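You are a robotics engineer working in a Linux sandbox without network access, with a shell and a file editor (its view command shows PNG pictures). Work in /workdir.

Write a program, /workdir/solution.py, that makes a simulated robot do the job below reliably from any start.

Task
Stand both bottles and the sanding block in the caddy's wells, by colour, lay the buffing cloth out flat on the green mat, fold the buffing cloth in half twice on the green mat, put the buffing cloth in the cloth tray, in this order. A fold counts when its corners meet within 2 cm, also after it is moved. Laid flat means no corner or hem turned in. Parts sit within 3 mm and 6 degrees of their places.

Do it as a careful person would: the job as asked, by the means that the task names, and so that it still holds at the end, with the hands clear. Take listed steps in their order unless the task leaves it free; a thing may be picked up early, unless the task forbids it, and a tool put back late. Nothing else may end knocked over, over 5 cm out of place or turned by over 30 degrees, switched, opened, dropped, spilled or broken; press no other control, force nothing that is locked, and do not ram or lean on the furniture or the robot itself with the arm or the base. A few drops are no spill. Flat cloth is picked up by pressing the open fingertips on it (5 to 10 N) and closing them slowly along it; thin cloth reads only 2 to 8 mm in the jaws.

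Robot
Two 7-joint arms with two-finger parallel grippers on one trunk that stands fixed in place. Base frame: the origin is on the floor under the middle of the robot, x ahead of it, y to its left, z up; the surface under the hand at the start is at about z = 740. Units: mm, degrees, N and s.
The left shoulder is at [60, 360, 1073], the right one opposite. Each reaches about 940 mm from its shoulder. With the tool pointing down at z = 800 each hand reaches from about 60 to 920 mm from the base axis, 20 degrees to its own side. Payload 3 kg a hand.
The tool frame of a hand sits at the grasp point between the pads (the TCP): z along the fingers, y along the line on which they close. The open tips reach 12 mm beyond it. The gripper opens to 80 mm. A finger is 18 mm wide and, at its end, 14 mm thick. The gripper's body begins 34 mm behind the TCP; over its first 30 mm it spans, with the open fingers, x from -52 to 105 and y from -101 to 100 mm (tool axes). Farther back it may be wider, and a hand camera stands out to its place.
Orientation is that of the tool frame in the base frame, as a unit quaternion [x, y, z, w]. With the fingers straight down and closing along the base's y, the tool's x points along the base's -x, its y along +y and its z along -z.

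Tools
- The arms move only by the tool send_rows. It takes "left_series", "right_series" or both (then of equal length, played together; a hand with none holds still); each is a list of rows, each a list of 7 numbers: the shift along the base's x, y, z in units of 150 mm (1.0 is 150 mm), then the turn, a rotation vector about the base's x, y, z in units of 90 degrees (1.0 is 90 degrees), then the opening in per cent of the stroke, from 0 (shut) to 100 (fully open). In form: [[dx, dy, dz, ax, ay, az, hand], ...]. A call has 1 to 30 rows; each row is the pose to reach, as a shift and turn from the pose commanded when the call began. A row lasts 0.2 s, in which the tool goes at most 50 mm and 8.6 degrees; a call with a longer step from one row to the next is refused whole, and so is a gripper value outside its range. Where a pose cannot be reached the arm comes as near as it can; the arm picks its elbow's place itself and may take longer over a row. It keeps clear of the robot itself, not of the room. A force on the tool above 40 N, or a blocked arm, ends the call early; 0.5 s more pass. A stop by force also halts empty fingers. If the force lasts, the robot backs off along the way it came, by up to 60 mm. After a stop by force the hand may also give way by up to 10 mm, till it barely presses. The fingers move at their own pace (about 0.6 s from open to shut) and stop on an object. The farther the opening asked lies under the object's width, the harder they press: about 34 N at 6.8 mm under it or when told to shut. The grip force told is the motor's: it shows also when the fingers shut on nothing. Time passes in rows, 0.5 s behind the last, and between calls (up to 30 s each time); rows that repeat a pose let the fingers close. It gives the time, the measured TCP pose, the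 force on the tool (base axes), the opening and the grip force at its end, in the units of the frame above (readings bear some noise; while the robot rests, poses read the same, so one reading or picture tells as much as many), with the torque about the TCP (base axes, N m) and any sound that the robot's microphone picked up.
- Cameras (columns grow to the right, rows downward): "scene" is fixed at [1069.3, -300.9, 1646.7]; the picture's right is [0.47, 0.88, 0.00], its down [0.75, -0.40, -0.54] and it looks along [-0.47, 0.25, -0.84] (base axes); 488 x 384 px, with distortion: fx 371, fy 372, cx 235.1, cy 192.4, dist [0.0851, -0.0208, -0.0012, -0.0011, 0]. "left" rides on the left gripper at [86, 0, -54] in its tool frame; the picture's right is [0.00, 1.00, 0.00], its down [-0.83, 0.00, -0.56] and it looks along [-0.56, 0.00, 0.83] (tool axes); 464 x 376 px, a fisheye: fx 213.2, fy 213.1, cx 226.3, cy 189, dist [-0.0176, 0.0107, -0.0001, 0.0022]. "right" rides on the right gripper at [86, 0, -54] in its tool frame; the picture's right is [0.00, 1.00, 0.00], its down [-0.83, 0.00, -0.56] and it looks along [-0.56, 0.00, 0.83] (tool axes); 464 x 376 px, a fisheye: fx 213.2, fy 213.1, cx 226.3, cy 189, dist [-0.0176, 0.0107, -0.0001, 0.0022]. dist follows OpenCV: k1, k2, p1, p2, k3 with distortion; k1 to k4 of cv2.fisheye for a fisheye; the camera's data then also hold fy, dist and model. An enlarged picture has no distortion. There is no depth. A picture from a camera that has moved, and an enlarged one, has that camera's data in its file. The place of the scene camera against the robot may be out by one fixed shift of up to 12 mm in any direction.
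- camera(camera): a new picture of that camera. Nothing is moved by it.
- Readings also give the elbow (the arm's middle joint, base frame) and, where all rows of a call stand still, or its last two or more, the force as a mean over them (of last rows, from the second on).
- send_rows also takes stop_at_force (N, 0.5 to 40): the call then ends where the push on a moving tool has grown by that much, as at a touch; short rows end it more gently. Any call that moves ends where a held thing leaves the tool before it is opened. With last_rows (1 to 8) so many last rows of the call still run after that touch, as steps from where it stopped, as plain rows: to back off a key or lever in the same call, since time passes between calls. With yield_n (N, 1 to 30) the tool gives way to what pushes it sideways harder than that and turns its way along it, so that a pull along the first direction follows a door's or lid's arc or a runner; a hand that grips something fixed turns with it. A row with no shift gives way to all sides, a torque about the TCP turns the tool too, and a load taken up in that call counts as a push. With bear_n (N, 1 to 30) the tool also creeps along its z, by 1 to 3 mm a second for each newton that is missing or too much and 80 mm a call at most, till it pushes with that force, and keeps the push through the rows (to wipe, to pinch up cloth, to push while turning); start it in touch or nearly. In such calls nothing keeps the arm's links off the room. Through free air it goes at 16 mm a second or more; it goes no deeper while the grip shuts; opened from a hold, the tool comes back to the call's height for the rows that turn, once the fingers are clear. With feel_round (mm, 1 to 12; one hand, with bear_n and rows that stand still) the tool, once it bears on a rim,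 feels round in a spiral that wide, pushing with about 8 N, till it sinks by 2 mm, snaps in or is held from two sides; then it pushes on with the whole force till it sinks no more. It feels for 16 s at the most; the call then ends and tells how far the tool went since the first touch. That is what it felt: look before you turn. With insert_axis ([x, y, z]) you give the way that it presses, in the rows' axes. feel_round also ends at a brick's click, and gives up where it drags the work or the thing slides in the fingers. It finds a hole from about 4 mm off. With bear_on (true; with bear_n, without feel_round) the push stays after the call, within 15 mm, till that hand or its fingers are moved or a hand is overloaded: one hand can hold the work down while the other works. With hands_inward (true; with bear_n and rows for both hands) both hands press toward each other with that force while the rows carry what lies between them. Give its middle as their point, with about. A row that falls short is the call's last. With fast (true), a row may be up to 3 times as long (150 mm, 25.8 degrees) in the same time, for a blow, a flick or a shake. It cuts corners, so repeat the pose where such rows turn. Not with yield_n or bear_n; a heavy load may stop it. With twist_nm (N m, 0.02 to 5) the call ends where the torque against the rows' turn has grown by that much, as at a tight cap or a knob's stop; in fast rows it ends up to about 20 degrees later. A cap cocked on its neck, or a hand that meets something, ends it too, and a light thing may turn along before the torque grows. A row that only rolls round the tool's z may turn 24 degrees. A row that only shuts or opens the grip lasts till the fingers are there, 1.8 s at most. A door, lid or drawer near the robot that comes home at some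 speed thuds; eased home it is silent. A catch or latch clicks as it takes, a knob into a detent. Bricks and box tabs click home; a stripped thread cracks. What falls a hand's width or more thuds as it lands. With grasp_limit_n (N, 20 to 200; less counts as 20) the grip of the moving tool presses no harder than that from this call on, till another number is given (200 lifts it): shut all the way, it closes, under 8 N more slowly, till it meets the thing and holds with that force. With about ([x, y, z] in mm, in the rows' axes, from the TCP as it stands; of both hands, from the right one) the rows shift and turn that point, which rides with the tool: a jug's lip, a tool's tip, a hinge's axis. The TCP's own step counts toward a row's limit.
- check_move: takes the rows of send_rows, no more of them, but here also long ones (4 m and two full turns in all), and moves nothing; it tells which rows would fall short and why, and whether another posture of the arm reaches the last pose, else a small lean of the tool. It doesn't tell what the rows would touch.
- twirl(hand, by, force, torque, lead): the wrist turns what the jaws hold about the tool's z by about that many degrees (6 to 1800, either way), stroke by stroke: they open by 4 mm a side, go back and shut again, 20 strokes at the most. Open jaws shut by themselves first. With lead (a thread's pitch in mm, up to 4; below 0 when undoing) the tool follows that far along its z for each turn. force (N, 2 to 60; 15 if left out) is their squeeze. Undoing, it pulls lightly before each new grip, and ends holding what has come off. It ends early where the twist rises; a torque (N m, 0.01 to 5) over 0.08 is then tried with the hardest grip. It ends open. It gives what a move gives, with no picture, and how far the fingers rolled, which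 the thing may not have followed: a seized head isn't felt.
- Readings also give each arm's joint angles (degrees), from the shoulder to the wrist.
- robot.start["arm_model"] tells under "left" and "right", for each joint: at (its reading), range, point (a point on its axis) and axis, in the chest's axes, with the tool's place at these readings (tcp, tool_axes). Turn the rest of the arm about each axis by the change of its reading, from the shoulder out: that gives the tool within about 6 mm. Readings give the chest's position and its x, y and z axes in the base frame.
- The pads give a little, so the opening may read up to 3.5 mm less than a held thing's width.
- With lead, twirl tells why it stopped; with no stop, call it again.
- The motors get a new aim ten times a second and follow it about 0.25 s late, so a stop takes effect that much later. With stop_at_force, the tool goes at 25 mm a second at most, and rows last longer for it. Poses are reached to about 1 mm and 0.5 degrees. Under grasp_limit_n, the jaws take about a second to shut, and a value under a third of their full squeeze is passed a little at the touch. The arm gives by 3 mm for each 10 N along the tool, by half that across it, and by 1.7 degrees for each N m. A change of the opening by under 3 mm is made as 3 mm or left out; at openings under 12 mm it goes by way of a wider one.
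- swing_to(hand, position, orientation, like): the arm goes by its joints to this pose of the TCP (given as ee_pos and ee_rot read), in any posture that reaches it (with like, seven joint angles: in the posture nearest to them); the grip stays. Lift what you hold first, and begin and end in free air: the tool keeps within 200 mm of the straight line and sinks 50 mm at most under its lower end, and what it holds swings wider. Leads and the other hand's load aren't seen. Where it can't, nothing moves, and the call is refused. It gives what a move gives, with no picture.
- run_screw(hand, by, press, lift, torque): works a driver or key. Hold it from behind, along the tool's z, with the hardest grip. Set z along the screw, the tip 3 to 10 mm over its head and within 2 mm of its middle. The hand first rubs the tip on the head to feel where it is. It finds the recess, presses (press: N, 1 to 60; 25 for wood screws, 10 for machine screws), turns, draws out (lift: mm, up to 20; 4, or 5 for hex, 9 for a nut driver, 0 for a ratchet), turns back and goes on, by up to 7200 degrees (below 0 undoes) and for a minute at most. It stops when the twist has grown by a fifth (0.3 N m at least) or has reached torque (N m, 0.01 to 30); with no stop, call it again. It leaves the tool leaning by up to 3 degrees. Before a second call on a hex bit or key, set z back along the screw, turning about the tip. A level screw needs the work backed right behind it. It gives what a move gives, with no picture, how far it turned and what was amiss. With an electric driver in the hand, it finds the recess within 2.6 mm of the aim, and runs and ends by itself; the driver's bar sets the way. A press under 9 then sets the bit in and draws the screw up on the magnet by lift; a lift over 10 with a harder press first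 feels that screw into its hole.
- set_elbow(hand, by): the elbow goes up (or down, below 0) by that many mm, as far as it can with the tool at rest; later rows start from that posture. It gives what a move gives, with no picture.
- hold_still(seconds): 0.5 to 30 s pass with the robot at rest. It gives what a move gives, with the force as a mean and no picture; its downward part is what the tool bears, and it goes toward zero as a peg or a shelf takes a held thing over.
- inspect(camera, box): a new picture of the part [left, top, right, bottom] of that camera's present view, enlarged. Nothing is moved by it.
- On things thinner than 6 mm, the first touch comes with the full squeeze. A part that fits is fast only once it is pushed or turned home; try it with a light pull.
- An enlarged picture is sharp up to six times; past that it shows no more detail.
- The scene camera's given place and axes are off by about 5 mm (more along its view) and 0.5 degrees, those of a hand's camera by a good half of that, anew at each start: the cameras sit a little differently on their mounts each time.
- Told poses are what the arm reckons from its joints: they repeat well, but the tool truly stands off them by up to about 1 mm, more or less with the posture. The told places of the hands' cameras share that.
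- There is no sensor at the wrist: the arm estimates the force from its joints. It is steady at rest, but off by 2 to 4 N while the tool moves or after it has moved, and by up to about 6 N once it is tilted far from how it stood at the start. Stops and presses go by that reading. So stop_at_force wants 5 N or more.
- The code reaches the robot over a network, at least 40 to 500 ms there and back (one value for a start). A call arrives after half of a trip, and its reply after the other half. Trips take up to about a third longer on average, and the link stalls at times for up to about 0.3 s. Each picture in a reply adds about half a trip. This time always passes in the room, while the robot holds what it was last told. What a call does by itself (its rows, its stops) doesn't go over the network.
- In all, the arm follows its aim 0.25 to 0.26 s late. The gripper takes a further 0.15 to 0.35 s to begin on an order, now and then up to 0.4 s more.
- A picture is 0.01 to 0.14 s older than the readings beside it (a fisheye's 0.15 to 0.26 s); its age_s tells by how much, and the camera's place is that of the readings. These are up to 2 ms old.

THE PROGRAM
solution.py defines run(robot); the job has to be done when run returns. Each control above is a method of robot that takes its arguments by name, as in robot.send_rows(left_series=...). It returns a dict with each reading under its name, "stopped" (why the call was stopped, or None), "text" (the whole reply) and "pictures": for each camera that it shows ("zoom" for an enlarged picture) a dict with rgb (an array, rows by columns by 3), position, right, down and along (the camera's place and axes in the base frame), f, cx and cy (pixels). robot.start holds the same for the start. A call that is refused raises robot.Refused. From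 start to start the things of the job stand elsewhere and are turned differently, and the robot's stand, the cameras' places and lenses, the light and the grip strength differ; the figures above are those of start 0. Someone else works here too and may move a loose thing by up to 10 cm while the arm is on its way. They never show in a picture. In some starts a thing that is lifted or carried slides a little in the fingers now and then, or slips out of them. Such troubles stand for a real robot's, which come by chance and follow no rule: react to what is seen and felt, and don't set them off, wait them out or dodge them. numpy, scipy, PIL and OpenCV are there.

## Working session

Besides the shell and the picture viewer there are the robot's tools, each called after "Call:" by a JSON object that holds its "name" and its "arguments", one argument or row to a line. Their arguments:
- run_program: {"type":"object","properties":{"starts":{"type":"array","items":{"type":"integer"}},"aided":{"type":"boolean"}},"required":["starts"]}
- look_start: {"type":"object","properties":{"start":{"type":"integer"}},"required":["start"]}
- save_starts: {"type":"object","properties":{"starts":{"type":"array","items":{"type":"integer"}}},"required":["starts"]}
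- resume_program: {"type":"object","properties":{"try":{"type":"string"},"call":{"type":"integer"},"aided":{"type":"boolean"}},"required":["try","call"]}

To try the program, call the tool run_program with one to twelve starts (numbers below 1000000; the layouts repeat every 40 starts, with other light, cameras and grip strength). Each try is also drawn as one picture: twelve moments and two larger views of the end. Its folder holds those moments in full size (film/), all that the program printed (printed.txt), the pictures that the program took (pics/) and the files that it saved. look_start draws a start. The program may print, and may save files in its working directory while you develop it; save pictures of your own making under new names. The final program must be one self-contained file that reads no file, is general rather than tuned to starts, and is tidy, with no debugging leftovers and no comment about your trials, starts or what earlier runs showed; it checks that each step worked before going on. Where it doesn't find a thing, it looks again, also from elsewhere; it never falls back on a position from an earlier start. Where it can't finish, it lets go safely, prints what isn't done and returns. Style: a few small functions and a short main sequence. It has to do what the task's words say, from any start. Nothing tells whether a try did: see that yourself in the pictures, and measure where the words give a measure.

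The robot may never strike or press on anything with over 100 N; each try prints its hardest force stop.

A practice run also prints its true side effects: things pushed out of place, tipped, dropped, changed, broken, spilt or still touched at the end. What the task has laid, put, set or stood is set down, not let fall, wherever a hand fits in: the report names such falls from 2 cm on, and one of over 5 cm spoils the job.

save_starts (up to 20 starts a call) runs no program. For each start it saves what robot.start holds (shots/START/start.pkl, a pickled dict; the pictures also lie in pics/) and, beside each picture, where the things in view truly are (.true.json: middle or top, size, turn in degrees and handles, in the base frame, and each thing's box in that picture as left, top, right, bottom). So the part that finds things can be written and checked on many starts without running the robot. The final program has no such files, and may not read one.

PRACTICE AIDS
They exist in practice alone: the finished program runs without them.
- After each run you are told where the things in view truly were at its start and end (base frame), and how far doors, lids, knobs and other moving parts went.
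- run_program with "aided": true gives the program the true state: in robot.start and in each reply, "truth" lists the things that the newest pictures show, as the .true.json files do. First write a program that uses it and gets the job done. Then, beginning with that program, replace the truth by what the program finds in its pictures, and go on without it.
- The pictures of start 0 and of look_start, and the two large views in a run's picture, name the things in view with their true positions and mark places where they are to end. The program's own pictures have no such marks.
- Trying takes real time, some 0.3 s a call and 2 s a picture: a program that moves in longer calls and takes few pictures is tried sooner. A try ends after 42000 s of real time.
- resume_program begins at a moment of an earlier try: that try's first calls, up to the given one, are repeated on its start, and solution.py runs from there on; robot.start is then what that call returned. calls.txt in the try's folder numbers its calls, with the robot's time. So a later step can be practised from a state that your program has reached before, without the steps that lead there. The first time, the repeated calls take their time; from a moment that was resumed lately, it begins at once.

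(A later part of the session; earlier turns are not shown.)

```bash
cd /workdir; cat src/e_spread.py; cat dev/b.sh dev/s.sh dev/dbg.py dev/p2.py dev/p3.py dev/f4.py
```

```text
# ---------------------------------------------------------------- spreading the cloth

CLOTH = 300.0           # side of the square cloth
PINCH_GAP = 50.0
BITE = 19.0             # from a hem to the middle of a pinch
END = 16.0              # from a corner to the middle of a pinch, along the hem


def holds(rig, hand):
    return rig.opening(hand) > 0.8


def pinch(rig, spots):
    """Presses the open fingertips on the cloth and closes them along it. spots: {hand: pose}."""
    rig.move({h: [changed(q, z=max(rig.aim[h][2], 950)), changed(q, z=MAT + 90)] for h, q in spots.items()})
    rig.move({h: [changed(q, z=MAT + TIP + 5)] for h, q in spots.items()}, step=25)
    for h in spots:
        rig.grip([h], [PINCH_GAP] * 3, bear_n=7)
    if rig.grip(spots, np.linspace(PINCH_GAP, 0, 9)[1:]):
        rig.grip(spots, [0, 0])
    for h in spots:
        rig.aim[h] = rig.measured(h, 0)
    log('pinch', [(h, rig.opening(h), rig.pos(h).round()) for h in spots])
    return all(holds(rig, h) for h in spots)


def let_go(rig, hands, gap=24):
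    rig.grip(hands, [gap, gap])
    ways = {}
    for h in hands:
        q = rig.aim[h].copy()
        q[:3] -= 40 * finger_way(q)
        ways[h] = [q, changed(q, z=q[2] + 60)]
    rig.move(ways, step=25)


def trail_by_tip(rig, mat, tip, inward):
    """Lifts the cloth by one point and draws it over the mat, so that its far corner trails behind."""
    xy = tip + BITE * inward
    side = 1 if mat.local((500, 0))[1] < 0 else -1
    hand = 'left' if side > 0 else 'right'
    yaw = yaw_for(hand, xy, heading(inward) + 90, 180)
    if not pinch(rig, {hand: pose(xy, MAT, yaw, gap=PINCH_GAP)}):
        return let_go(rig, [hand])
    start, end = mat.at(-165, -side * 175), mat.at(125, side * 130)
    lead = unit(end - start)
    top = MAT + 440
    yaw = yaw_for(hand, start, yaw + heading(lead) - heading(-inward))
    lifted = changed(rig.aim[hand], xy=xy + 60 * inward, z=MAT + 260)
    rig.move({hand: [lifted, pose(start, top, yaw, gap=0)]}, hold=5)
    dbg(rig, 'hang')
    rig.move({hand: [pose(start, top - 45, yaw, gap=0), pose(start + 70 * lead, top - 85, yaw, gap=0),
                     pose(end, MAT + 35, yaw, gap=0)]}, step=30)
    let_go(rig, [hand])


def pair_poses(middle, z, angle, width, lean=(0, 0), gap=0.0):
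    """Both hands on one line, cameras outward; hands that are close lean apart."""
    apart = np.clip((230 - width) / 5, 0, 27)
    return {h: pose(middle + SIDE[h] * width / 2 * way(angle), z, angle - 90 - 90 * SIDE[h],
                    np.asarray(lean) - SIDE[h] * apart * way(angle), gap) for h in HANDS}


def carry_pair(rig, stations, **how):
    """Takes both hands through stations of (middle, z, angle, width, lean)."""
    poses = [pair_poses(*s) for s in stations]
    return rig.move({h: [p[h] for p in poses] for h in HANDS}, **how)


def lift_hem(rig, a, b, inward, width):
    """Pinches a hem at two points and lifts the cloth clear. Returns the side that lay down."""
    angle = 90 + wrap(heading(a - b) - 90, 180)
    middle = (a + b) / 2 + BITE * inward
    if not pinch(rig, pair_poses(middle, MAT, angle, norm(a - b), gap=PINCH_GAP)):
        return None
    carry_pair(rig, [(middle + 30 * inward, MAT + 150, angle, norm(a - b)),
                     (middle + 60 * inward, MAT + CLOTH + 40, angle, width)], step=35)
    return middle + 60 * inward, angle


def swing_pair(rig, held, goal, angle, width):
    z = MAT + CLOTH + 40
    carry_pair(rig, [(held[0] + (goal - held[0]) * t, z, held[1] + (angle - held[1]) * t, width)
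                     for t in np.linspace(0, 1, 2 + int(abs(angle - held[1]) / 8))[1:]], hold=5)


def trail_by_hem(rig, mat, corner, k, width):
    """Lays the cloth by a corner and a point of its hem; the corner's other hem comes to lie straight."""
    along = corner.ways[k]
    inward = left_of(along) * (1 if k == 0 else -1)
    a = corner.tip + END * along
    held = lift_hem(rig, a, a + width * along, inward, width)
    if held is None:
        return let_go(rig, HANDS)
    corner_side = -np.sign(along @ way(held[1]))
    side = 1 if mat.local((500, 0))[1] < 0 else -1
    angle = mat.angle + 90 + 40 * side
    lead = left_of(way(angle)) * np.sign(-inward @ left_of(way(held[1])))
    centre = mat.at(-20, 0) + corner_side * 20 * way(angle)
    start, end = centre - 180 * lead, centre + 150 * lead
    swing_pair(rig, held, start, angle, width)
    dbg(rig, 'hang2')
    carry_pair(rig, [(start, MAT + CLOTH - 10, angle, width), (start + 60 * lead, MAT + CLOTH - 45, angle, width),
                     (end, MAT + 30, angle, width)], step=30)
    let_go(rig, HANDS)


def lay_flat(rig, mat, first, second):
    """Lays the cloth out on the mat by two neighbouring corners."""
    along = unit(second.tip - first.tip)
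    inward = left_of(along) * np.sign(left_of(along) @ (first.inward + second.inward))
    width = CLOTH - 2 * END - 4
    held = lift_hem(rig, first.tip + END * along, second.tip - END * along, inward, width)
    if held is None:
        return let_go(rig, HANDS)
    angle, lead = mat.angle + 90, -mat.axes[0]
    start, end = mat.at(165, 0), mat.at(-150, 0)
    swing_pair(rig, held, start, angle, width)
    dbg(rig, 'hang3')
    carry_pair(rig, [(start, MAT + CLOTH - 10, angle, width), (start + 50 * lead, MAT + CLOTH - 45, angle, width),
                     (end, MAT + 24, angle, width, -20 * lead)], step=30)
    let_go(rig, HANDS)


def true_corners(view):
    return [c for c in view.corners if 72 < c.angle < 108 and min(c.light) > 0.9 and min(c.lengths) >= 35]


def whole_hems(view):
    corners = true_corners(view)
    return [(a, b) for a in corners for b in corners
            if 0.9 * CLOTH < norm(b.tip - a.tip) < 1.04 * CLOTH
            and a.ways[0] @ unit(b.tip - a.tip) > 0.9 and b.ways[1] @ unit(a.tip - b.tip) > 0.9]


def is_flat(view):
    return view.area > 0.96 * CLOTH ** 2 and len(whole_hems(view)) == 4


def spread_cloth(rig, mat):
    for _ in range(8):
        view = see_cloth(rig, mat)
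        dbg(rig, 'top', view)
        if is_flat(view):
            return view
        hems = whole_hems(view)
        short = [(c, k) for c in true_corners(view) for k in (0, 1) if c.lengths[k] >= 105 and c.light[k] > 0.93]
        if hems:
            log('lay_flat')
            lay_flat(rig, mat, *max(hems, key=lambda e: abs(unit(e[0].tip - e[1].tip)[1]) - e[0].tip[0] / 500))
        elif short:
            c, k = max(short, key=lambda e: e[0].lengths[e[1]] + 100 * abs(e[0].ways[e[1]][1]) - e[0].tip[0] / 5)
            log('by hem', c.lengths[k])
            trail_by_hem(rig, mat, c, k, min(c.lengths[k] - END - 16, 200))
        else:
            c = max(view.corners, key=lambda c: norm(c.tip - view.centre) - abs(c.angle - 85)
                    + 300 * np.mean(c.light) - c.tip[0] / 4)
            log('by tip', c.tip.round())
            trail_by_tip(rig, mat, c.tip, c.inward)
    raise Failed('the cloth does not lie flat')
#!/bin/bash
cd /workdir; cat src/a_core.py src/b_see.py src/c1_partsee.py src/c2_parts.py src/d_clothsee.py src/e_spread.py $(ls src/f_fold.py 2>/dev/null) dev/dbg.py "$@" > solution.py; python3 -c "import solution"
#!/bin/bash
cd /workdir; d=$(ls -d runs/* | tail -1); cut -c1-${W:-200} $d/log.txt | grep -v '^settle'; echo $d; tail -1 $d/calls.txt; rm -f dev/m1.png; SC=${1:-0.65} COLS=${2:-4} python3 dev/vt.py $d


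import pickle, time
_n = [0]
_T0 = time.time()
def log(*a):
    with open('log.txt', 'a') as f: print(*a, file=f)
def truth(r, name, key=None):
    for t in r.get('truth', []):
        if t['name'] == name and (key is None or key in t): return t
def dbg(rig, name, view=None):
    _n[0] += 1; n = f'd{_n[0]:02d}_{name}'
    if view is None:
        c = np.mean([rig.pos(h) for h in HANDS if rig.aim[h][6] < 1] or [np.array([650, 0, 800])], 0)
        r = rig.robot.inspect(camera='scene', box=_box(rig, put(box_body(340, 340, 742, c[2] + 30), [c[0], c[1], 0, 0])))
        cv2.imwrite(n + '.png', r['pictures']['zoom']['rgb'][:, :, ::-1]); t = truth(r, 'buffing cloth')
    else:
        t = rig.__dict__.get('truth_cloth')
        pickle.dump((view.plan.cam, t, view.plan.origin + view.plan.x.shape[0] * view.plan.grain / 2, rig.__dict__.get('mat_dbg')), open(n + '.pkl', 'wb'))
    log(n, 't', rig.read['t'], 'call', rig.robot.calls, [rig.opening(h) for h in HANDS], t and np.array(t['own_corners']).astype(int).tolist(), t and t['lies_open'])
def _box(rig, pts):
    uv = project(rig.robot.start['pictures']['scene'], pts)
    return [int(v) for v in (*np.clip(uv.min(0), 0, [450, 350]), *np.clip(uv.max(0), 30, [488, 384]))]
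class Spy:
    """counts calls, logs stops, keeps the truth"""
    def __init__(s, robot):
        s._r = robot; s.start = robot.start; s.Refused = robot.Refused; s.calls = 0; s.rig = None; s.T = {}; s.keep(robot.start)
        if 'scene' not in s.start.get('pictures', {}) or 'left' not in s.start['pictures'] or 'right' not in s.start['pictures']:
            s.start = dict(s.start); s.start['pictures'] = {}
            for c in ('scene', 'left', 'right'):
                r = robot.camera(camera=c); s.start['pictures'][c] = r['pictures'][c]; s.calls += 1
                s.start['truth'] = s.start.get('truth', []) + r.get('truth', [])
            if 'left_ee_pos' not in s.start:
                r = robot.hold_still(seconds=0.5); s.calls += 1
                s.start.update({k: v for k, v in r.items() if k not in ('pictures', 'truth')})
    def keep(s, r):
        for t in r.get('truth', []): s.T[t['name'] + ('_top' if 'top' in t else '')] = t
    def __getattr__(s, name):
        f = getattr(s._r, name)
        def g(**kw):
            r = f(**kw); s.calls += 1
            if r.get('stopped'): log('  STOP call', s.calls, r["stopped"][:230])
            if name == 'send_rows':
                extra = [l for l in r['text'].split('\n') if not l.startswith(('t:', 'left_', 'right_', 'chest', 'left joints', 'right joints', 'stop'))]
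                if extra: log('  call', s.calls, ' | '.join(extra)[:260])
            if s.rig is not None and truth(r, 'buffing cloth'): s.rig.truth_cloth = truth(r, 'buffing cloth')
            s.last = r; s.keep(r)
            return r
        return g
def dbg_pic(rig, name):
    _n[0] += 1; n = f'p{_n[0]:02d}_{name}'
    (k, cam), = rig.robot.last['pictures'].items()
    pickle.dump((cam, dict(rig.robot.T), {k: v for k, v in rig.read.items() if k not in ('pictures', 'truth')}, dict(rig.mount)), open(n + '.pkl', 'wb'))
    log(n, 't', rig.read['t'], 'call', rig.robot.calls, [rig.read[h + '_joint angles'] for h in HANDS if rig.pos(h)[2] < 1100])
def snap(rig, hand, name, half=60):
    _n[0] += 1; n = f'd{_n[0]:02d}_{name}'
    cam = picture(rig, hand, put(box_body(2*half, 2*half, -half, half/2), [*rig.pos(hand), rig.aim[hand][3]]) if half else None)
    cv2.imwrite(n + '.png', cam['rgb'][::-1, ::-1, ::-1]); t = truth(rig.robot.last, 'buffing cloth')
    log(n, 'call', rig.robot.calls, [rig.opening(h) for h in HANDS], [rig.pos(h).round().tolist() for h in HANDS], t and np.array(t['own_corners']).astype(int).tolist())
def corners(rig):
    return np.array(rig.robot.T['buffing cloth']['own_corners'])


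def pinch2(rig, spots, order=None, press=7):
    rig.move({h: [changed(q, z=950), changed(q, z=MAT + 90)] for h, q in spots.items()})
    rig.move({h: [changed(q, z=MAT + TIP + 7)] for h, q in spots.items()}, step=25)
    for grp in ([[h] for h in order] if order else [list(spots)]):
        for h in grp: rig.grip([h], [spots[h][6]] * 3, bear_n=press)
        rig.read=rig.robot.send_rows(**{h+'_series':[[0,0,0,0,0,0,float(x/.8)] for x in [*np.linspace(spots[h][6],0,9)[1:],0]] for h in grp})
        rig.grip(grp, [0])
    for h in spots:
        rig.aim[h] = rig.measured(h, 0)
    log('pinch', [(h, rig.opening(h), rig.pos(h).round()) for h in spots])
def spin(v,a):
    c,s=way(a); return np.asarray(v)@np.array([[c,s],[-s,c]])
def begin(robot):
    robot=Spy(robot); rig=Rig(robot); robot.rig=rig
    m=truth(robot.start,'green mat'); mat=Rect(m['top'],m['yaw'],m['size']); rig.mat_dbg=(mat.centre,mat.angle,mat.size)
    return rig,mat
def tipped(q, lean):
    r=Rot.from_rotvec([lean[1],-lean[0],0],degrees=True)*tool_rot(q); axis=r.apply([0,0,1])
    q=changed(q,lean=unit(axis[:2])*np.degrees(np.arccos(np.clip(-axis[2],-1,1))))
    return changed(q,yaw=q[3]-(tool_rot(q).inv()*r).as_rotvec(degrees=True)[2])
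def ends(v,A):
    box=cv2.boxPoints(cv2.minAreaRect(v.outline.astype(np.float32)))
    P=np.array([min((c.tip for c in v.corners),key=lambda t:norm(t-b)) for b in box]); P=P[np.argsort(-SIDE[A]*P[:,1])]
    return (*P[:2][np.argsort(P[:2,0])],*P[2:][np.argsort(P[2:,0])])
def shot(rig,hand,name,xy,half=70,high=60):
    _n[0]+=1; cam=picture(rig,hand,put(box_body(2*half,2*half,0,high),[*xy,MAT,rig.aim[hand][3]])); cv2.imwrite(f'd{_n[0]:02d}_{name}.png',cam['rgb'][::-1,::-1,::-1])
    log(_n[0],name,'call',rig.robot.calls,corners(rig).astype(int).tolist())
def begin0(robot):
    robot=Spy(robot); rig=Rig(robot); robot.rig=rig; mat=Rect((609,-15),0,(370,390)); rig.mat_dbg=(mat.centre,mat.angle,mat.size)
    return rig,mat

ENDS={'left':np.array([[580,133.5],[727,127],[564,-165.5],[712.4,-170]]),'right':np.array([[564,-165.5],[712.4,-170],[580,133.5],[727,127]])}
def frame(A):
    K,S,K1,S1=ENDS[A]; n=unit(S-K); return K,S,n,-SIDE[A]*left_of(n)
def land(rig,A,q,press=7):
    rig.move({A:[changed(q,z=max(860,min(rig.aim[A][2],950))),changed(q,z=800)]}); rig.move({A:[changed(q,z=MAT+TIP+12)]},step=25); rig.grip([A],[q[6]]*3,bear_n=press)
def squeeze(rig,A,g0,g1,shift=(0,0),rows=8):
    rig.read=rig.robot.send_rows(**{A+'_series':[[float(shift[0]*t/150),float(shift[1]*t/150),0,0,0,0,float((g0+(g1-g0)*u)/.8)] for t,u in zip([0,*np.linspace(0,1,rows+1)[1:]],[*np.linspace(0,1,rows+1)[1:],1])]})
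    rig.grip([A],[g1]); rig.aim[A]=rig.measured(A,g1); log('squeezed',A,rig.opening(A),rig.pos(A),rig.read[A+'_ft_force'])
    return rig.aim[A]
def side(rig,A,name,m,f,half=55):
    rig.move({A:[changed(rig.aim[A],z=850)]},step=20)
    rig.move({A:[view_pose([*m,MAT],230,yaw_for(A,m,heading(f)),40*f)]}); shot(rig,A,name,m+10*f,half,30)
def shove(rig,A,p,d,dist,gap=0):
    q=pose(p-18*d,MAT,yaw_for(A,p,heading(d),180),gap=gap); land(rig,A,q,5)
    q=rig.measured(A,gap)
    rig.move({A:[changed(q,xy=q[:2]+(dist+9)*d)]},step=8,bear_n=4)
    q=rig.measured(A,gap)
    rig.move({A:[changed(q,z=q[2]+2),changed(q,z=q[2]+5,xy=q[:2]-15*d),changed(q,z=820,xy=q[:2]-30*d)]},step=20)


def pinch2(rig, spots):
    rig.move({h: [changed(q, z=950), changed(q, z=MAT + 90)] for h, q in spots.items()})
    rig.move({h: [changed(q, z=MAT + TIP + 7)] for h, q in spots.items()}, step=25)
    for h, q in spots.items():
        rig.grip([h], [q[6]] * 3, bear_n=7)
    rig.grip(spots, [*np.linspace(q[6], 0, 7)[1:], 0])
    rig.grip(spots, [0])
    for h in spots:
        rig.aim[h] = rig.measured(h, 0)
    log('pinch', [(h, rig.opening(h), rig.pos(h).round(), rig.read[h+'_ft_force']) for h in spots])

def run(robot):
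    robot=Spy(robot); rig=Rig(robot); robot.rig=rig
    m=truth(robot.start,'green mat'); mat=Rect(m['top'],m['yaw'],m['size']); rig.mat_dbg=(mat.centre,mat.angle,mat.size)
    park(rig)
    C=corners(rig)[:,:2]; C=C+(C-C.mean(0))*0.03; FL,FR,NR,NL=C
    a,b=NL+12*unit(NR-NL),NR+12*unit(NL-NR)
    angle=heading(a-b); inward=-left_of(way(angle)); mid=(a+b)/2+4*inward; w=norm(a-b)
    pinch2(rig,pair_poses(mid,MAT,angle,w,gap=30))
    for h in HANDS: snap(rig,h,'pinched',24)
    FL,FR,NR,NL=corners(rig)[:,:2]
    angle2=heading(FL-FR); goal=(FL+FR)/2+8*left_of(way(angle2))
    def st(s):
        return (mid+(goal-mid)*s, MAT+14+8*s+112*(1-abs(2*s-1)**1.4), angle+(angle2-angle)*s, w)
    carry_pair(rig,[st(t) for t in np.linspace(0,.5,8)[1:]],step=30)
    snap(rig,'left','top'); dbg(rig,'top')
    carry_pair(rig,[st(t) for t in np.linspace(.5,1,10)[1:]],step=30)
    snap(rig,'left','end',40); snap(rig,'right','end',40); dbg(rig,'end')
    rig.grip(HANDS,[12,24,36]); snap(rig,'left','open',30)
    let_go(rig,HANDS,36)
    v=see_cloth(rig,mat); dbg(rig,'top',v)
    print('real',round(time.time()-_T0))
```

```bash
cd /workdir; cat src/c1_partsee.py src/c2_parts.py; cat dev/g7.py dev/g8.py dev/h1.py; ls runs; python3 -c "
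import json;d=json.load(open('shots/0/pics/000_scene.true.json'));
print([t for t in (d if isinstance(d,list) else d.get('things',d)) if 'cloth' in t['name']])"
```

```text
# ---------------------------------------------------------------- seeing the caddy and its parts

WELL_FLOOR, WELL_RIM = BENCH + 8, BENCH + 28
PLATE = box_body(190, 72, 0, 8)
ELBOW_IN = 40           # the elbow is swung toward the mat, away from what stands beyond the caddy


class Shape:
    """One way in which a part can rest: its coloured body, and its convex pieces with 1 for the coloured ones.
    A fallen part has its top toward its own x."""

    def __init__(self, body, pieces=None, fallen=False):
        self.body, self.pieces, self.fallen = body, pieces or [(body, 1)], fallen
        self.size, self.top = np.ptp(body, axis=0), max(p[:, 2].max() for p, _ in self.pieces)
        self.round = len(body) > 8 and not fallen
        if len(body) > 8:
            self.skin = np.vstack([p[1::4] for p, _ in self.pieces] + [body[::6]])
        else:
            self.skin = np.array([(2 * a + b) / 3 for a in body[1::2] for b in body[1::2]])


class Part:
    """A thing for the caddy, with its well's place along the caddy and that well's sleeve."""

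    def __init__(self, name, colour, shapes, well, sleeve):
        self.name, self.colour, self.shapes, self.well = name, colour, shapes, well
        self.sleeve = sleeve + [well, 0, 0]
        self.shape, self.place, self.dropped = shapes[0], None, False

    def seat(self, caddy):
        return np.array([*(caddy[:2] + self.well * way(caddy[3])), WELL_FLOOR, caddy[3]])


def bottle(name, colour, width, label, shoulder, well):
    def lying(points):
        return points[:, ::-1] + [-shoulder / 2, 0, width / 2]

    body = round_body(width, 1, shoulder)
    pieces = [(round_body(width, 0, 31), 1), (round_body(width, 31, label), 0),
              (round_body(width, label, shoulder), 1), (round_body(22, shoulder + 8, shoulder + 24), 0)]
    shapes = [Shape(body, pieces), Shape(lying(body), [(lying(p), c) for p, c in pieces], True)]
    return Part(name, colour, shapes, well, round_body(width + 9.8, 8, 28))


def make_parts():
    block = [Shape(box_body(49.5, 29.5, 0, 46)), Shape(box_body(46, 49.5, 0, 30), fallen=True)]
    return [Part('sanding block', 'yellow', block, -58, box_body(59, 39, 8, 28)),
            bottle('sealant bottle', 'red', 34, 59, 68, 4), bottle('polish bottle', 'green', 44, 64, 76, 62)]


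def likeness(cam, mask, pieces):
    """How well a colour's mask agrees with pieces that are put in their places, from 0 to 1."""
    drawn, near = np.zeros((2, *mask.shape), np.uint8)
    for distance, points, shade in sorted(((norm(p.mean(0) - cam['position']), p, c) for p, c in pieces),
                                          key=lambda e: -e[0]):
        hull = cv2.convexHull(np.clip(project(cam, points), -999, 999).round().astype(np.int32))
        cv2.fillConvexPoly(drawn, hull, shade)
        cv2.polylines(cv2.fillConvexPoly(near, hull, 1), [hull], True, 1, int(12 * cam['f'] / distance) + 1)
    seen = mask & near
    cross = cv2.getStructuringElement(cv2.MORPH_CROSS, (3, 3))
    return float(np.prod([(a & cv2.dilate(b, cross)).sum() / max(a.sum(), 1) for a, b in ((seen, drawn), (drawn, seen))]))


def peaks(image, apart, least):
    """The cells of an image's local maxima, the highest first."""
    cells = zip(*np.nonzero((image == ndimage.maximum_filter(image, apart)) & (image > least)))
    return sorted(cells, key=lambda cell: -image[cell])


def fit_part(cam, mask, shape, guess):
    """The likeness and the place of a part's shape, fitted from a guess."""
    place = fit([(cam, mask, shape.body)], guess, (16, 10, 6, 3))[0]
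    return likeness(cam, mask, [(put(p, place), c) for p, c in shape.pieces]), place


def spot_part(cam, part, caddy):
    """Notes where and how a part rests on the bench. Tells whether it was found."""
    mask = colour_mask(cam['rgb'], part.colour)
    plan = Plan(cam, caddy, 450, BENCH + 0.6 * part.shapes[0].size[2], 2.0)
    patches = ndimage.binary_fill_holes(colour_mask(plan.rgb, part.colour) & plan.seen).astype(np.uint8)
    patches &= 1 - cv2.dilate(cv2.erode(patches, np.ones((35, 35))), np.ones((55, 55)))
    patches = ndimage.binary_opening(patches).astype(np.float32)
    blobs = cv2.GaussianBlur(patches, (0, 0), 9) - cv2.GaussianBlur(patches, (0, 0), 20)
    spots = plan.place([cell[::-1] for cell in peaks(blobs, 15, 0.05)])
    best = 0.5
    for shape in part.shapes:
        if best > 0.6 and not part.dropped:
            break
        turns = (0,) if shape.round else range(0, 360 if len(shape.pieces) > 1 else 180, 45)
        foot = shape.pieces[0][0][:, 0].mean()
        for xy, turn in itertools.product(sorted(spots, key=lambda s: norm(s - caddy[:2]))[:6], turns):
            score, place = fit_part(cam, mask, shape, [*(xy - foot * way(turn)), BENCH, turn])
            score -= max(0, norm(place[:2] - caddy[:2]) - 280) / 700
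            if score > best and norm(place[:2] - part.seat(caddy)[:2]) > 35:
                best, part.shape, part.place = score, shape, place
    log('  ', part.name, part.place is not None and part.place.round(1), round(best, 2), part.shape.fallen)
    return best > 0.5


def spot_clutter(cam, caddy, mat):
    """Points over the large dark things beyond the caddy, and a fence before the rest of the bench."""
    plan = Plan(cam, caddy, 480, BENCH, 4.0)
    dark = ndimage.binary_closing(colour_mask(plan.rgb, 'dark') & plan.seen, iterations=2)
    dark = ndimage.binary_dilation(ndimage.binary_opening(dark, iterations=5), iterations=12, mask=dark)
    dark = ndimage.binary_dilation(dark, iterations=2)
    border = plan.points[(dark & ~ndimage.binary_erosion(dark)).ravel()][::3]
    beyond = mat.axes[1] * np.sign(mat.local(caddy[:2])[1])
    border = border[(border[:, :2] - caddy[:2]) @ beyond > 150]
    fence = [[*(caddy[:2] + u * mat.axes[0] + 305 * beyond), z] for u in range(-480, 481, 40) for z in (900, 1000, 1100)]
    return np.vstack([border + [0, 0, z] for z in (40, 85, 130)] + [fence])


def caddy_views(cams, parts):
    bodies = [('dark', PLATE)] + [(p.colour, p.sleeve) for p in parts]
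    return [(cam, colour_mask(cam['rgb'], colour), body) for cam in cams for colour, body in bodies]


def spot_caddy(cam, parts, around):
    """The place of the dark plate that bears the coloured wells, or None."""
    plan = Plan(cam, around, 280, WELL_FLOOR, 3.0)
    cover = plan.seen * np.maximum(colour_mask(plan.rgb, 'dark'),
                                   0.6 * np.max([colour_mask(plan.rgb, p.colour) for p in parts], 0))
    cells = np.stack(np.mgrid[-40:41, -40:41][::-1], -1) * plan.grain
    scores = []
    for turn in range(0, 180, 6):
        inset = Rect((0, 0), turn, np.ptp(PLATE, axis=0)[:2]).inset(cells)
        plate, margin = inset > 0, (inset < -4) & (inset > -20)
        scores.append(cv2.filter2D(cover, -1, plate / plate.sum() - margin / margin.sum()))
    guesses = [[*plan.place(cell[::-1])[0], BENCH, 6 * np.argmax([s[cell] for s in scores]) + flip]
               for cell in peaks(np.max(scores, 0), 41, 0)[:4] for flip in (0, 180)]
    views = caddy_views([cam], parts)
    place, share, _ = max((fit(views, guess) for guess in guesses), key=lambda f: f[1], default=(None, 0, None))
    log('caddy', place.round(1), round(share, 2), np.max(scores).round(2))
    return place if share > 0.25 else None


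def look_over_parts(rig, hand, centre, attempt):
    """A wide picture of the bench round a point; each attempt takes it from another place."""
    out = outward(hand, centre)
    target = centre + (20, 90, -70)[attempt % 3] * out + (0, 60, -60)[attempt % 3] * left_of(out)
    rig.move({hand: [changed(rig.aim[hand], z=max(rig.aim[hand][2], 1050)),
                     view_pose([*target, BENCH], 530, heading(out))]}, hold=1)
    rig.settle(hand, ELBOW_IN)
    return picture(rig, hand, put(box_body(620, 520, 0, 0), [*centre, BENCH, heading(out)]) if attempt < 3 else None)


def look_closely(rig, hand, place, body, turn=0, lean=0, distance=280):
    out = outward(hand, place)
    q = view_pose([*place[:2], WELL_RIM], distance, heading(out) - SIDE[hand] * turn, lean * out)
    rig.move({hand: [q]}, hold=2)
    return picture(rig, hand, put(body, place))


def calibrate(rig, hand, parts, caddy):
    """Views the empty caddy from three sides, which tells how the camera sits on the hand."""
    cams = [look_closely(rig, hand, caddy, box_body(220, 100, 0, 30), *view)
            for view in ((150, 28, 260), (80, 10, 220), (0, 0, 280))]
    place, share, mount = fit(caddy_views(cams, parts), caddy, (12, 6, 3, 2), with_mount=True)
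    log('calibrated', place.round(1), round(share, 2), mount.round(2))
    if share > 0.6:
        rig.mount[hand] += mount
    return share > 0.6


def check_caddy(rig, hand, parts, caddy):
    """A close look at the caddy. Returns its exact place and the parts that are not in their wells."""
    def seated(part):
        mask, sleeve = colour_mask(cam['rgb'], part.colour), [(put(part.sleeve, caddy), 1)]
        home, perched = (likeness(cam, mask, sleeve + [(put(p + [0, 0, z], part.seat(caddy)), c)
                                                       for p, c in part.shapes[0].pieces]) for z in (0, 20))
        log('   seated?', part.name, round(home, 2), round(perched, 2), round(likeness(cam, mask, sleeve), 2))
        return home > max(0.5, perched - 0.05, likeness(cam, mask, sleeve))

    cam = look_closely(rig, hand, caddy, box_body(220, 100, 0, 100), 70, 10)
    dbg_pic(rig, 'close')
    caddy = fit(caddy_views([cam], parts), caddy)[0]
    loose = [p for p in parts if not seated(p)]
    caddy = fit(caddy_views([cam], loose), caddy, (4, 2))[0]
    log('close', caddy.round(1), rig.robot.T.get('polishing caddy', {}).get('centre'))
    for part in set(parts) - set(loose):
        part.shape, part.place = part.shapes[0], part.seat(caddy)
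    return caddy, loose


def find_block_top(rig, hand, part):
    """Looks round a block that has fallen for the face with the lettering, which is its top."""
    out = heading(outward(hand, part.place))
    first = wrap(SIDE[hand] * (out - part.place[3]) + 45 + 45, 90) - 45
    cams = [look_closely(rig, hand, part.place, box_body(80, 80, 0, 50), turn, 0, 190) for turn in (first, first + 180)]
    dbg_pic(rig, 'blocktop')
    views = [(cam, colour_mask(cam['rgb'], part.colour)) for cam in cams]
    on_end = Shape(box_body(46, 29.5, 0, 49.5), fallen=True)
    (place, _, _), shape = max(((fit([(*v, s.body) for v in views], part.place + [0, 0, 0, turn]), s)
                                for s in part.shapes + [on_end] for turn in (0, 90)), key=lambda f: f[0][1])
    grid = np.stack(np.mgrid[-0.35:0.35:30j, -0.35:0.35:30j], -1).reshape(-1, 2)
    ink = {}
    for axis, sign, turn in ((2, 1, None), (0, 1, 0), (1, 1, 90), (0, -1, 180), (1, -1, 270)):
        face = put((np.insert(grid, axis, sign / 2, 1) + [0, 0, 0.5]) * shape.size, place)
        normal = face.mean(0) - put(shape.body, place).mean(0)
        cam = max(cams, key=lambda c: unit(c['position'] - face.mean(0)) @ normal)
        shade = ndimage.map_coordinates(cam['rgb'][..., 0].astype(float), project(cam, face).T[::-1], order=1)
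        ink[turn] = np.mean(shade < 0.62 * np.median(shade))
    turn = max(ink, key=ink.get)
    log('ink', {k: round(float(v), 3) for k, v in ink.items()}, shape.size, place.round())
    if ink[turn] < 0.02:
        part.shape, part.place = Shape(shape.body, fallen=True), place
    elif turn is None:
        part.shape, part.place = part.shapes[0], place
    else:
        part.shape, part.place = on_end if shape.top > 40 else shape, place + [0, 0, 0, turn]


# ---------------------------------------------------------------- filling the caddy

PLAY = 22.0             # by which the open fingers are wider than a part
SLIDE = 21.0            # room under a carried part, which may slide in the fingers


def holding(hand, shape, place, yaw, tilt, depth):
    """The pose that holds a part at a place; the fingers tilt about the line on which they close."""
    width = shape.size[1 if shape.round or abs(wrap(yaw - place[3], 180)) < 45 else 0]
    return pose(place, place[2] + shape.top - depth, yaw_for(hand, place, yaw), tilt * way(yaw), width + PLAY)


def easiest(hand, poses, obstacles):
    return min(((awkwardness(hand, q, obstacles), q) for q in poses), key=lambda e: e[0])


def best_grasp(hand, part, seat, obstacles):
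    """The cost and the two poses of the best way to take a part and to seat it."""
    shape, options = part.shape, []
    grips = [(range(0, 360, 15), d) for d in (28, 21)] if shape.round else [((0, 180), 9), ((90, 270), 9)]
    for tilt in (0, -12, 12, -24, 24, -36, 36, -45, -54):
        if options and min(o[0] for o in options) < abs(tilt) / 3:
            break
        for rank, (turns, depth) in enumerate(grips):
            (first, take), (second, give) = (
                easiest(hand, [holding(hand, shape, p, p[3] + turn, tilt, depth) for turn in turns], obstacles)
                for p in (part.place, seat))
            options.append((first + second + abs(tilt) / 3 + 8 * rank, take, give))
    return min(options, key=lambda o: o[0])


def surroundings(part, parts, caddy, clutter, seated=()):
    """Points over all that stands round a part, with some of the others thought of as seated."""
    others = [p for p in parts if p is not part]
    return np.vstack([clutter] + [put(p.sleeve[1::2], caddy) for p in others]
                     + [put(p.shape.skin, p.seat(caddy) if p in seated else p.place) for p in others])


def next_part(hand, parts, loose, caddy, clutter):
    """Picks the order that leaves the hand most room. Returns its first part with its cost and poses."""
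    orders = [[(p, frozenset(order[:i])) for i, p in enumerate(order)] for order in itertools.permutations(loose)]
    plans = {(p, done): best_grasp(hand, p, p.seat(caddy), surroundings(p, parts, caddy, clutter, done))
             for p, done in set(itertools.chain(*orders))}
    order = min(orders, key=lambda steps: sum(plans[s][0] for s in steps))
    log('order', [(s[0].name, round(plans[s][0])) for s in order])
    return (order[0][0], *plans[order[0]])


def grips(rig, hand, q):
    """Whether the fingers press on a thing as wide as the one that a pose was made for."""
    return abs(rig.opening(hand) + 1 - (q[6] - PLAY)) < 5 and rig.read[hand + '_gripper_force'] > 8


def take_part(rig, hand, part, q):
    """Hovers over a part, makes sure that it is still there, and grips it."""
    rig.move({hand: [changed(q, z=BENCH + 290), changed(q, z=BENCH + 180)]})
    if not rig.move({hand: [changed(q, z=BENCH + part.shape.top + 28)]}, hold=2, exact=True, stop_at_force=12):
        cam = picture(rig, hand)
        score, place = fit_part(cam, colour_mask(cam['rgb'], part.colour), part.shape, part.place)
        turn = 0 if part.shape.round else place[3] - part.place[3]
        log('hover', part.name, (place - part.place).round(1), round(score, 2), q.round())
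        dbg_pic(rig, 'hover')
        q = changed(q, xy=put(q[:3] - part.place[:3], [*place[:3], turn])[:2], yaw=q[3] + turn,
                    lean=q[4:6] @ way(q[3]) * way(q[3] + turn))
        if (score > 0.5 and norm(place[:2] - part.place[:2]) < 14
                and not rig.move({hand: [q]}, step=20, exact=True, stop_at_force=10)):
            rig.grip([hand], [q[6] - PLAY + 4, 0, 0])
            log('grip', rig.opening(hand), rig.read[hand + '_gripper_force'], rig.pos(hand))
            if grips(rig, hand, q):
                return True
            rig.grip([hand], [q[6]])
    rig.rise(hand, BENCH + 180)
    return False


def carry_way(start, goal, vias, obstacles):
    """Poses that carry an upright part by way of some points, no higher than what is in the way calls for."""
    corners = np.array([start[:2], *vias, goal[:2]])
    run = np.r_[0, np.cumsum(np.linalg.norm(np.diff(corners, axis=0), axis=1))]
    tilt, foot = goal[4:6] @ way(goal[3]), min(start[2], goal[2])
    path, lifts = [], []
    for t in np.linspace(0, 1, 3 + int(max(abs(goal[3] - start[3]) / 7, run[-1] / 22))):
        yaw = start[3] + t * (goal[3] - start[3])
        q = pose([np.interp(t * run[-1], run, c) for c in corners.T], foot, yaw, tilt * way(yaw), 0)
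        lift = max([BENCH, *obstacles[np.linalg.norm(obstacles[:, :2] - q[:2], axis=1) < 42, 2]]) - BENCH + SLIDE
        while lift < 130 and clearance(changed(q, z=foot + lift, gap=goal[6] - PLAY), obstacles) < 9:
            lift += 12
        path.append(q)
        lifts.append(min(lift, 150))
    lifts[0], lifts[-1] = max(lifts[0], start[2] - foot), max(lifts[-1], WELL_RIM - BENCH + SLIDE)
    return [changed(q, z=foot + lift) for q, lift in zip(path, ndimage.maximum_filter1d(lifts, 3))]


def lower_part(rig, hand, goal):
    """Lowers the held part till it stands, feeling for the hole if it meets a rim. Tells whether it went down."""
    def height():
        return rig.pos(hand)[2] - goal[2]

    if rig.move({hand: [changed(goal, z=goal[2] + 20 + SLIDE, gap=0)]}, step=20, exact=True) or not grips(rig, hand, goal):
        return False
    rig.move({hand: [changed(goal, z=goal[2] - 2, gap=0)]}, step=5, exact=True, stop_at_force=8)
    log('seat', (rig.pos(hand) - goal[:3]).round(1), rig.read[hand + '_ft_force'])
    for _ in range(2):
        if 3 < height() < 19 and grips(rig, hand, goal):
            rig.move({hand: [changed(rig.measured(hand, 0), z=goal[2] - 1)]}, step=3, exact=True, stop_at_force=10)
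            log('pushed', (rig.pos(hand) - goal[:3]).round(1))
    if 13 < height() < 26 and grips(rig, hand, goal):
        rig.grip([hand], [0] * 3, bear_n=10, feel_round=6, insert_axis=[0, 0, -1])
        log('felt', (rig.pos(hand) - goal[:3]).round(1))
    return height() <= 13


def release_part(rig, hand):
    rig.grip([hand], [min(rig.opening(hand) + 16, 80)])
    rig.rise(hand, max(rig.pos(hand)[2], BENCH + 170))


def seat_part(rig, hand, part, take, give, beside, obstacles):
    """Takes a part into its well from the side; one that will not go in is stood back on the bench."""
    if not take_part(rig, hand, part, take):
        return
    start, gate = rig.aim[hand], give[:2] + 75 * beside
    detour = 90 * left_of(unit(gate - start[:2]))
    path = min((carry_way(start, give, vias, obstacles) for vias in
                ([], [gate], *([(start[:2] + gate) / 2 + k * detour, gate] for k in (-1, 1)))),
               key=lambda poses: sum(q[2] - start[2] + 10 for q in poses))
    stopped = rig.move({hand: path}, step=28, exact=True)
    log('carried', [int(q[2] - start[2]) for q in path], rig.opening(hand))
    if (stopped or not lower_part(rig, hand, give)) and grips(rig, hand, give):
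        reached = np.argmin([norm(q[:2] - rig.pos(hand)[:2]) for q in path])
        rig.move({hand: [changed(q, z=q[2] + 10) for q in path[reached::-1]]}, step=28, exact=True)
        rig.move({hand: [start]}, step=5, exact=True, stop_at_force=8)
    part.dropped |= not grips(rig, hand, give)
    release_part(rig, hand)


def stand_up(rig, hand, part, obstacles):
    """Takes a fallen part near its top, turns it upright and sets it down."""
    shape, place = part.shape, part.place
    reach = shape.size[0] / 2 - 9
    xy, low, high = place[:2] + reach * way(place[3]), max(shape.top / 2, shape.top - 9 - 20 * (len(shape.pieces) > 1)), shape.size[0] - 9
    spots = [xy] + [xy + 60 * way(a) for a in range(0, 360, 60)]
    options = []
    for flip, tilt in itertools.product((1, -1), (10, 20, 28, 36, 45)):
        yaw, gap = place[3] + 90 - 90 * flip, shape.size[1] + PLAY
        after = flip * min(90 - tilt, 62 if high < 50 else 80)
        take = pose(xy, BENCH + low, yaw_for(hand, xy, yaw), -flip * tilt * way(yaw), gap)
        cost, give = easiest(hand, [pose(s, BENCH + high + 1, yaw_for(hand, s, a), after * way(a), gap)
                                    for s in spots if np.linalg.norm(obstacles[:, :2] - s, axis=1).min() > 55 or s is xy
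                                    for a in heading(flip * outward(hand, s)) + np.arange(-60, 61, 20)], obstacles)
        options.append((cost + awkwardness(hand, take, obstacles) + 0.3 * abs(after) + 90 - tilt - abs(after), take, give))
    cost, take, give = min(options, key=lambda o: o[0])
    log('stand up', round(cost), take.round(), give.round())
    if cost < 300 and take_part(rig, hand, part, take):
        take = rig.aim[hand]
        tilts = np.linspace(take[4:6] @ way(take[3]), give[4:6] @ way(give[3]), 20)
        path = [changed(q, z=BENCH + 210, lean=t * way(q[3]), gap=0) for q, t in zip(np.linspace(take, give, 20), tilts)]
        if not rig.move({hand: path + [changed(give, z=give[2] + 70, gap=0)]}, exact=True):
            rig.move({hand: [changed(give, z=give[2] - 3, gap=0)]}, step=5, exact=True, stop_at_force=6)
        log('stood', rig.pos(hand) - give[:3])
        release_part(rig, hand)


def fill_caddy(rig, mat, tray):
    """Stands the three parts in their wells. Returns points all over the filled caddy."""
    side = -np.sign(mat.local(tray.centre)[1])
    hand, around = 'left' if side > 0 else 'right', mat.at(0, side * 310)
    parts = make_parts()
    loose, misses, calibrated = parts, 0, False
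    for attempt in range(16):
        cam = look_over_parts(rig, hand, around, misses)
        dbg_pic(rig, 'wide')
        caddy = spot_caddy(cam, parts, around)
        misses += 1
        if misses > 7:
            break
        if caddy is None:
            continue
        around = (mat.at(0, side * 330) + caddy[:2]) / 2
        if not calibrated:
            calibrated = calibrate(rig, hand, parts, caddy)
            cam = remounted(cam, rig.mount[hand])
        caddy, loose = check_caddy(rig, hand, parts, caddy)
        sleeves = np.vstack([put(p.sleeve[1::2], caddy) for p in parts])
        if not loose:
            return np.vstack([put(p.shape.skin, p.place) for p in parts] + [sleeves])
        if not all(spot_part(cam, p, caddy) for p in loose):
            continue
        misses, clutter = 0, spot_clutter(cam, caddy, mat)
        if parts[0] in loose and parts[0].dropped:
            find_block_top(rig, hand, parts[0])
        rig.settle(hand, ELBOW_IN)
        fallen, upright = ([p for p in loose if p.shape.fallen == state] for state in (True, False))
        part, cost, take, give = next_part(hand, parts, upright, caddy, clutter) if upright else [np.inf] * 4
        if fallen and cost > 100:
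            part = fallen[attempt % len(fallen)]
        obstacles = np.vstack([surroundings(part, parts, caddy, clutter), sleeves])
        if part.shape.fallen:
            stand_up(rig, hand, part, obstacles)
        else:
            seat_part(rig, hand, part, take, give, side * mat.axes[1], obstacles)
    raise Failed('not in the caddy: ' + ', '.join(p.name for p in loose))

def run(robot):
    rig,mat=begin(robot)
    for A,side,dist in TESTS:
        B=OTHER[A]; K,S,K1,S1=ends(see_cloth(rig,mat),A); park(rig)
        n=unit(S-K); f=-SIDE[A]*left_of(n); m=K+82*n
        p,d=(S,-n) if side=='open' else (K,n)
        q=pose(p+30*f-16*d,MAT+TIP+5,yaw_for(A,p,heading(n)+180),gap=20)
        rig.move({A:[changed(q,z=950),changed(q,z=800)]}); rig.move({A:[q]},step=25); rig.grip([A],[20]*3,bear_n=6)
        q=rig.measured(A,20)
        rig.move({A:[changed(q,xy=q[:2]+(dist+7)*d)]},step=8,bear_n=5); log(rig.read[A+'_ft_force'],rig.pos(A))
        q=rig.measured(A,20); shot(rig,A,'pushed',q[:2],50)
        rig.move({A:[changed(q,z=q[2]+3,xy=q[:2]-15*d),changed(q,z=850,xy=q[:2]-25*d)]},step=20)
        rig.move({A:[view_pose([*m,MAT],260,yaw_for(A,p,heading(f)),40*f)]})
        shot(rig,A,'left',m+20*f,70,30)
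        v=see_cloth(rig,mat); dbg(rig,'top',v)
    print('real',round(time.time()-_T0))
TESTS=[('left','open',45),('right','crease',50)]

def run(robot):
    rig,mat=begin0(robot)
    K1,S1,K,S=np.array([[564,-165.5],[712.4,-170],[580,133.5],[727,127]]); A,B='left','right'
    park(rig)
    n=unit(S-K); f=-SIDE[A]*left_of(n); m=K+100*n
    qs=pose(m+5*f,MAT+110,yaw_for(A,m,heading(n)+180),38*f,gap=80)
    rig.move({A:[changed(qs,z=950),qs]})
    rig.move({A:[changed(qs,z=MAT+52,xy=m+18*f),changed(qs,xy=m+40*f,z=MAT+45)]},step=15)
    snap(rig,A,'under',50)
    rig.move({A:[changed(qs,xy=m+30*f,z=MAT+46,gap=0)]},step=2,hold=2); snap(rig,A,'shut',50)
    a=m+30*f; a1=K1+102*n-32*f
    def st(s): return changed(qs,xy=a+(a1-a)*s,z=MAT+46-12*s+85*(1-abs(2*s-1)**1.7),lean=np.interp(s,[0,.45,.8,1],[38,-30,-30,-20])*f,gap=0)
    rig.move({A:[st(s) for s in np.linspace(0,.5,8)[1:]]},step=30); snap(rig,A,'top',70); dbg(rig,'top')
    rig.move({A:[st(s) for s in np.linspace(.5,.8,5)[1:]]},step=30); snap(rig,A,'mid',60)
    rig.move({A:[st(s) for s in np.linspace(.8,1,4)[1:]]},step=30); snap(rig,A,'end',60); dbg(rig,'end')
    rig.grip([A],[15,24]); q=rig.aim[A]
    rig.move({A:[changed(q,xy=q[:2]+50*f,z=q[2]+15),changed(q,xy=q[:2]+50*f,z=900)]},step=20)
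    v=see_cloth(rig,mat); dbg(rig,'top',v)
    print('real',round(time.time()-_T0))

def run(robot):
    rig,mat=begin0(robot)
    K1,S1,K,S=np.array([[564,-165.5],[712.4,-170],[580,133.5],[727,127]]); A,B='left','right'
    park(rig,[B])
    n=unit(S-K); f=-SIDE[A]*left_of(n); yaw=yaw_for(A,S,heading(n)+180)
    q=pose(S+AT*f+16*n,MAT+TIP+5,yaw,gap=20)
    rig.move({A:[changed(q,z=950),changed(q,z=800)]}); rig.move({A:[q]},step=25); rig.grip([A],[20]*3,bear_n=6)
    q=rig.measured(A,20)
    rig.move({A:[changed(q,xy=q[:2]-(PUSH+7)*n)]},step=8,bear_n=5)
    q=rig.measured(A,20)
    rig.move({A:[changed(q,z=q[2]+3,xy=q[:2]+15*n),changed(q,z=850,xy=q[:2]+25*n)]},step=20)
    m=S-(PUSH+IN)*n
    rig.move({A:[view_pose([*m,MAT],200,yaw_for(A,m,heading(f)),40*f)]}); shot(rig,A,'tunnel',m+10*f,45,30)
    qs=pose(m+5*f,MAT+110,yaw,38*f,gap=80)
    rig.move({A:[changed(qs,z=950),qs]})
    rig.move({A:[changed(qs,z=MAT+52,xy=m+18*f),changed(qs,xy=m+40*f,z=MAT+45)]},step=15)
    snap(rig,A,'under',50)
    rig.move({A:[changed(qs,xy=m+30*f,z=MAT+46,gap=0)]},step=2,hold=2); snap(rig,A,'shut',50)
    a=m+30*f; a1=S1-GOAL*n-32*f
    def st(s): return changed(qs,xy=a+(a1-a)*s,z=MAT+46-12*s+85*(1-abs(2*s-1)**1.7),lean=np.interp(s,[0,.45,.8,1],[38,-30,-30,-20])*f,gap=0)
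    rig.move({A:[st(s) for s in np.linspace(0,.5,8)[1:]]},step=30); snap(rig,A,'top',70)
    rig.move({A:[st(s) for s in np.linspace(.5,1,8)[1:]]},step=30); snap(rig,A,'end',60)
    rig.grip([A],[15,24]); q=rig.aim[A]
    rig.move({A:[changed(q,xy=q[:2]+50*f,z=q[2]+15),changed(q,xy=q[:2]+50*f,z=900)]},step=20)
    v=see_cloth(rig,mat); dbg(rig,'top',v); shot(rig,nearer_hand(mat.centre),'zoom',S1-70*n-50*f,90,0)
    print('real',round(time.time()-_T0))
AT,PUSH,IN,GOAL=30,28,28,42
002_start0
003_start0
003_start1
003_start2
003_start3
004_start0
005_start0
005_start1
005_start10
005_start19
005_start2
005_start3
006_start0
006_start1
006_start2
006_start3
007_start3
008_start3
009_start0
009_start1
009_start5
010_start1
010_start14
010_start15
010_start16
010_start6
011_start1
011_start15
011_start7
012_start10
012_start11
012_start14
012_start16
012_start6
012_start7
013_start10
013_start11
013_start18
013_start2
013_start54
014_start10
014_start11
014_start15
014_start54
015_start54
016_start54
017_start54
018_start0
019_start0
020_start0
021_start0
022_start0
023_start0
024_start0
025_start0
026_start0
027_start0
028_start0
029_start0
030_start0
031_start0
032_start0
033_start0
034_start0
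035_start0
036_start0
037_start0
038_start0
039_start0
040_start0
041_start0
042_start0
043_start0
044_start0
045_start0
046_start0
047_start0
048_start0
049_start0
050_start0
051_start0
052_start0
053_start0
054_start0
055_start0
[{'name': 'buffing cloth', 'centre': [568.0, 45.0, 763.0], 'corners': [[663.0, 52.0, 767.0], [533.0, 113.0, 744.0], [469.0, 40.0, 753.0], [570.0, -28.0, 755.0]], 'top_z': 816.0, 'own_corners': [[608.0, -19.0, 743.0], [663.0, 52.0, 767.0], [519.0, 28.0, 743.0], [504.0, -41.0, 753.0]], 'lies_open': 0.22, 'box': [221, 151, 278, 205]}, {'name': 'cloth tray', 'top': [691.0, 353.0, 744.0], 'size': [204.0, 204.0], 'yaw': 73.0}, {'name': 'cloth tray', 'centre': [691.0, 353.0, 752.0], 'size': [210.0, 210.0, 25.0], 'yaw': 73.0, 'tilt': 0, 'foot_top_z': [740.0, 765.0], 'box': [324, 132, 421, 205]}]
```

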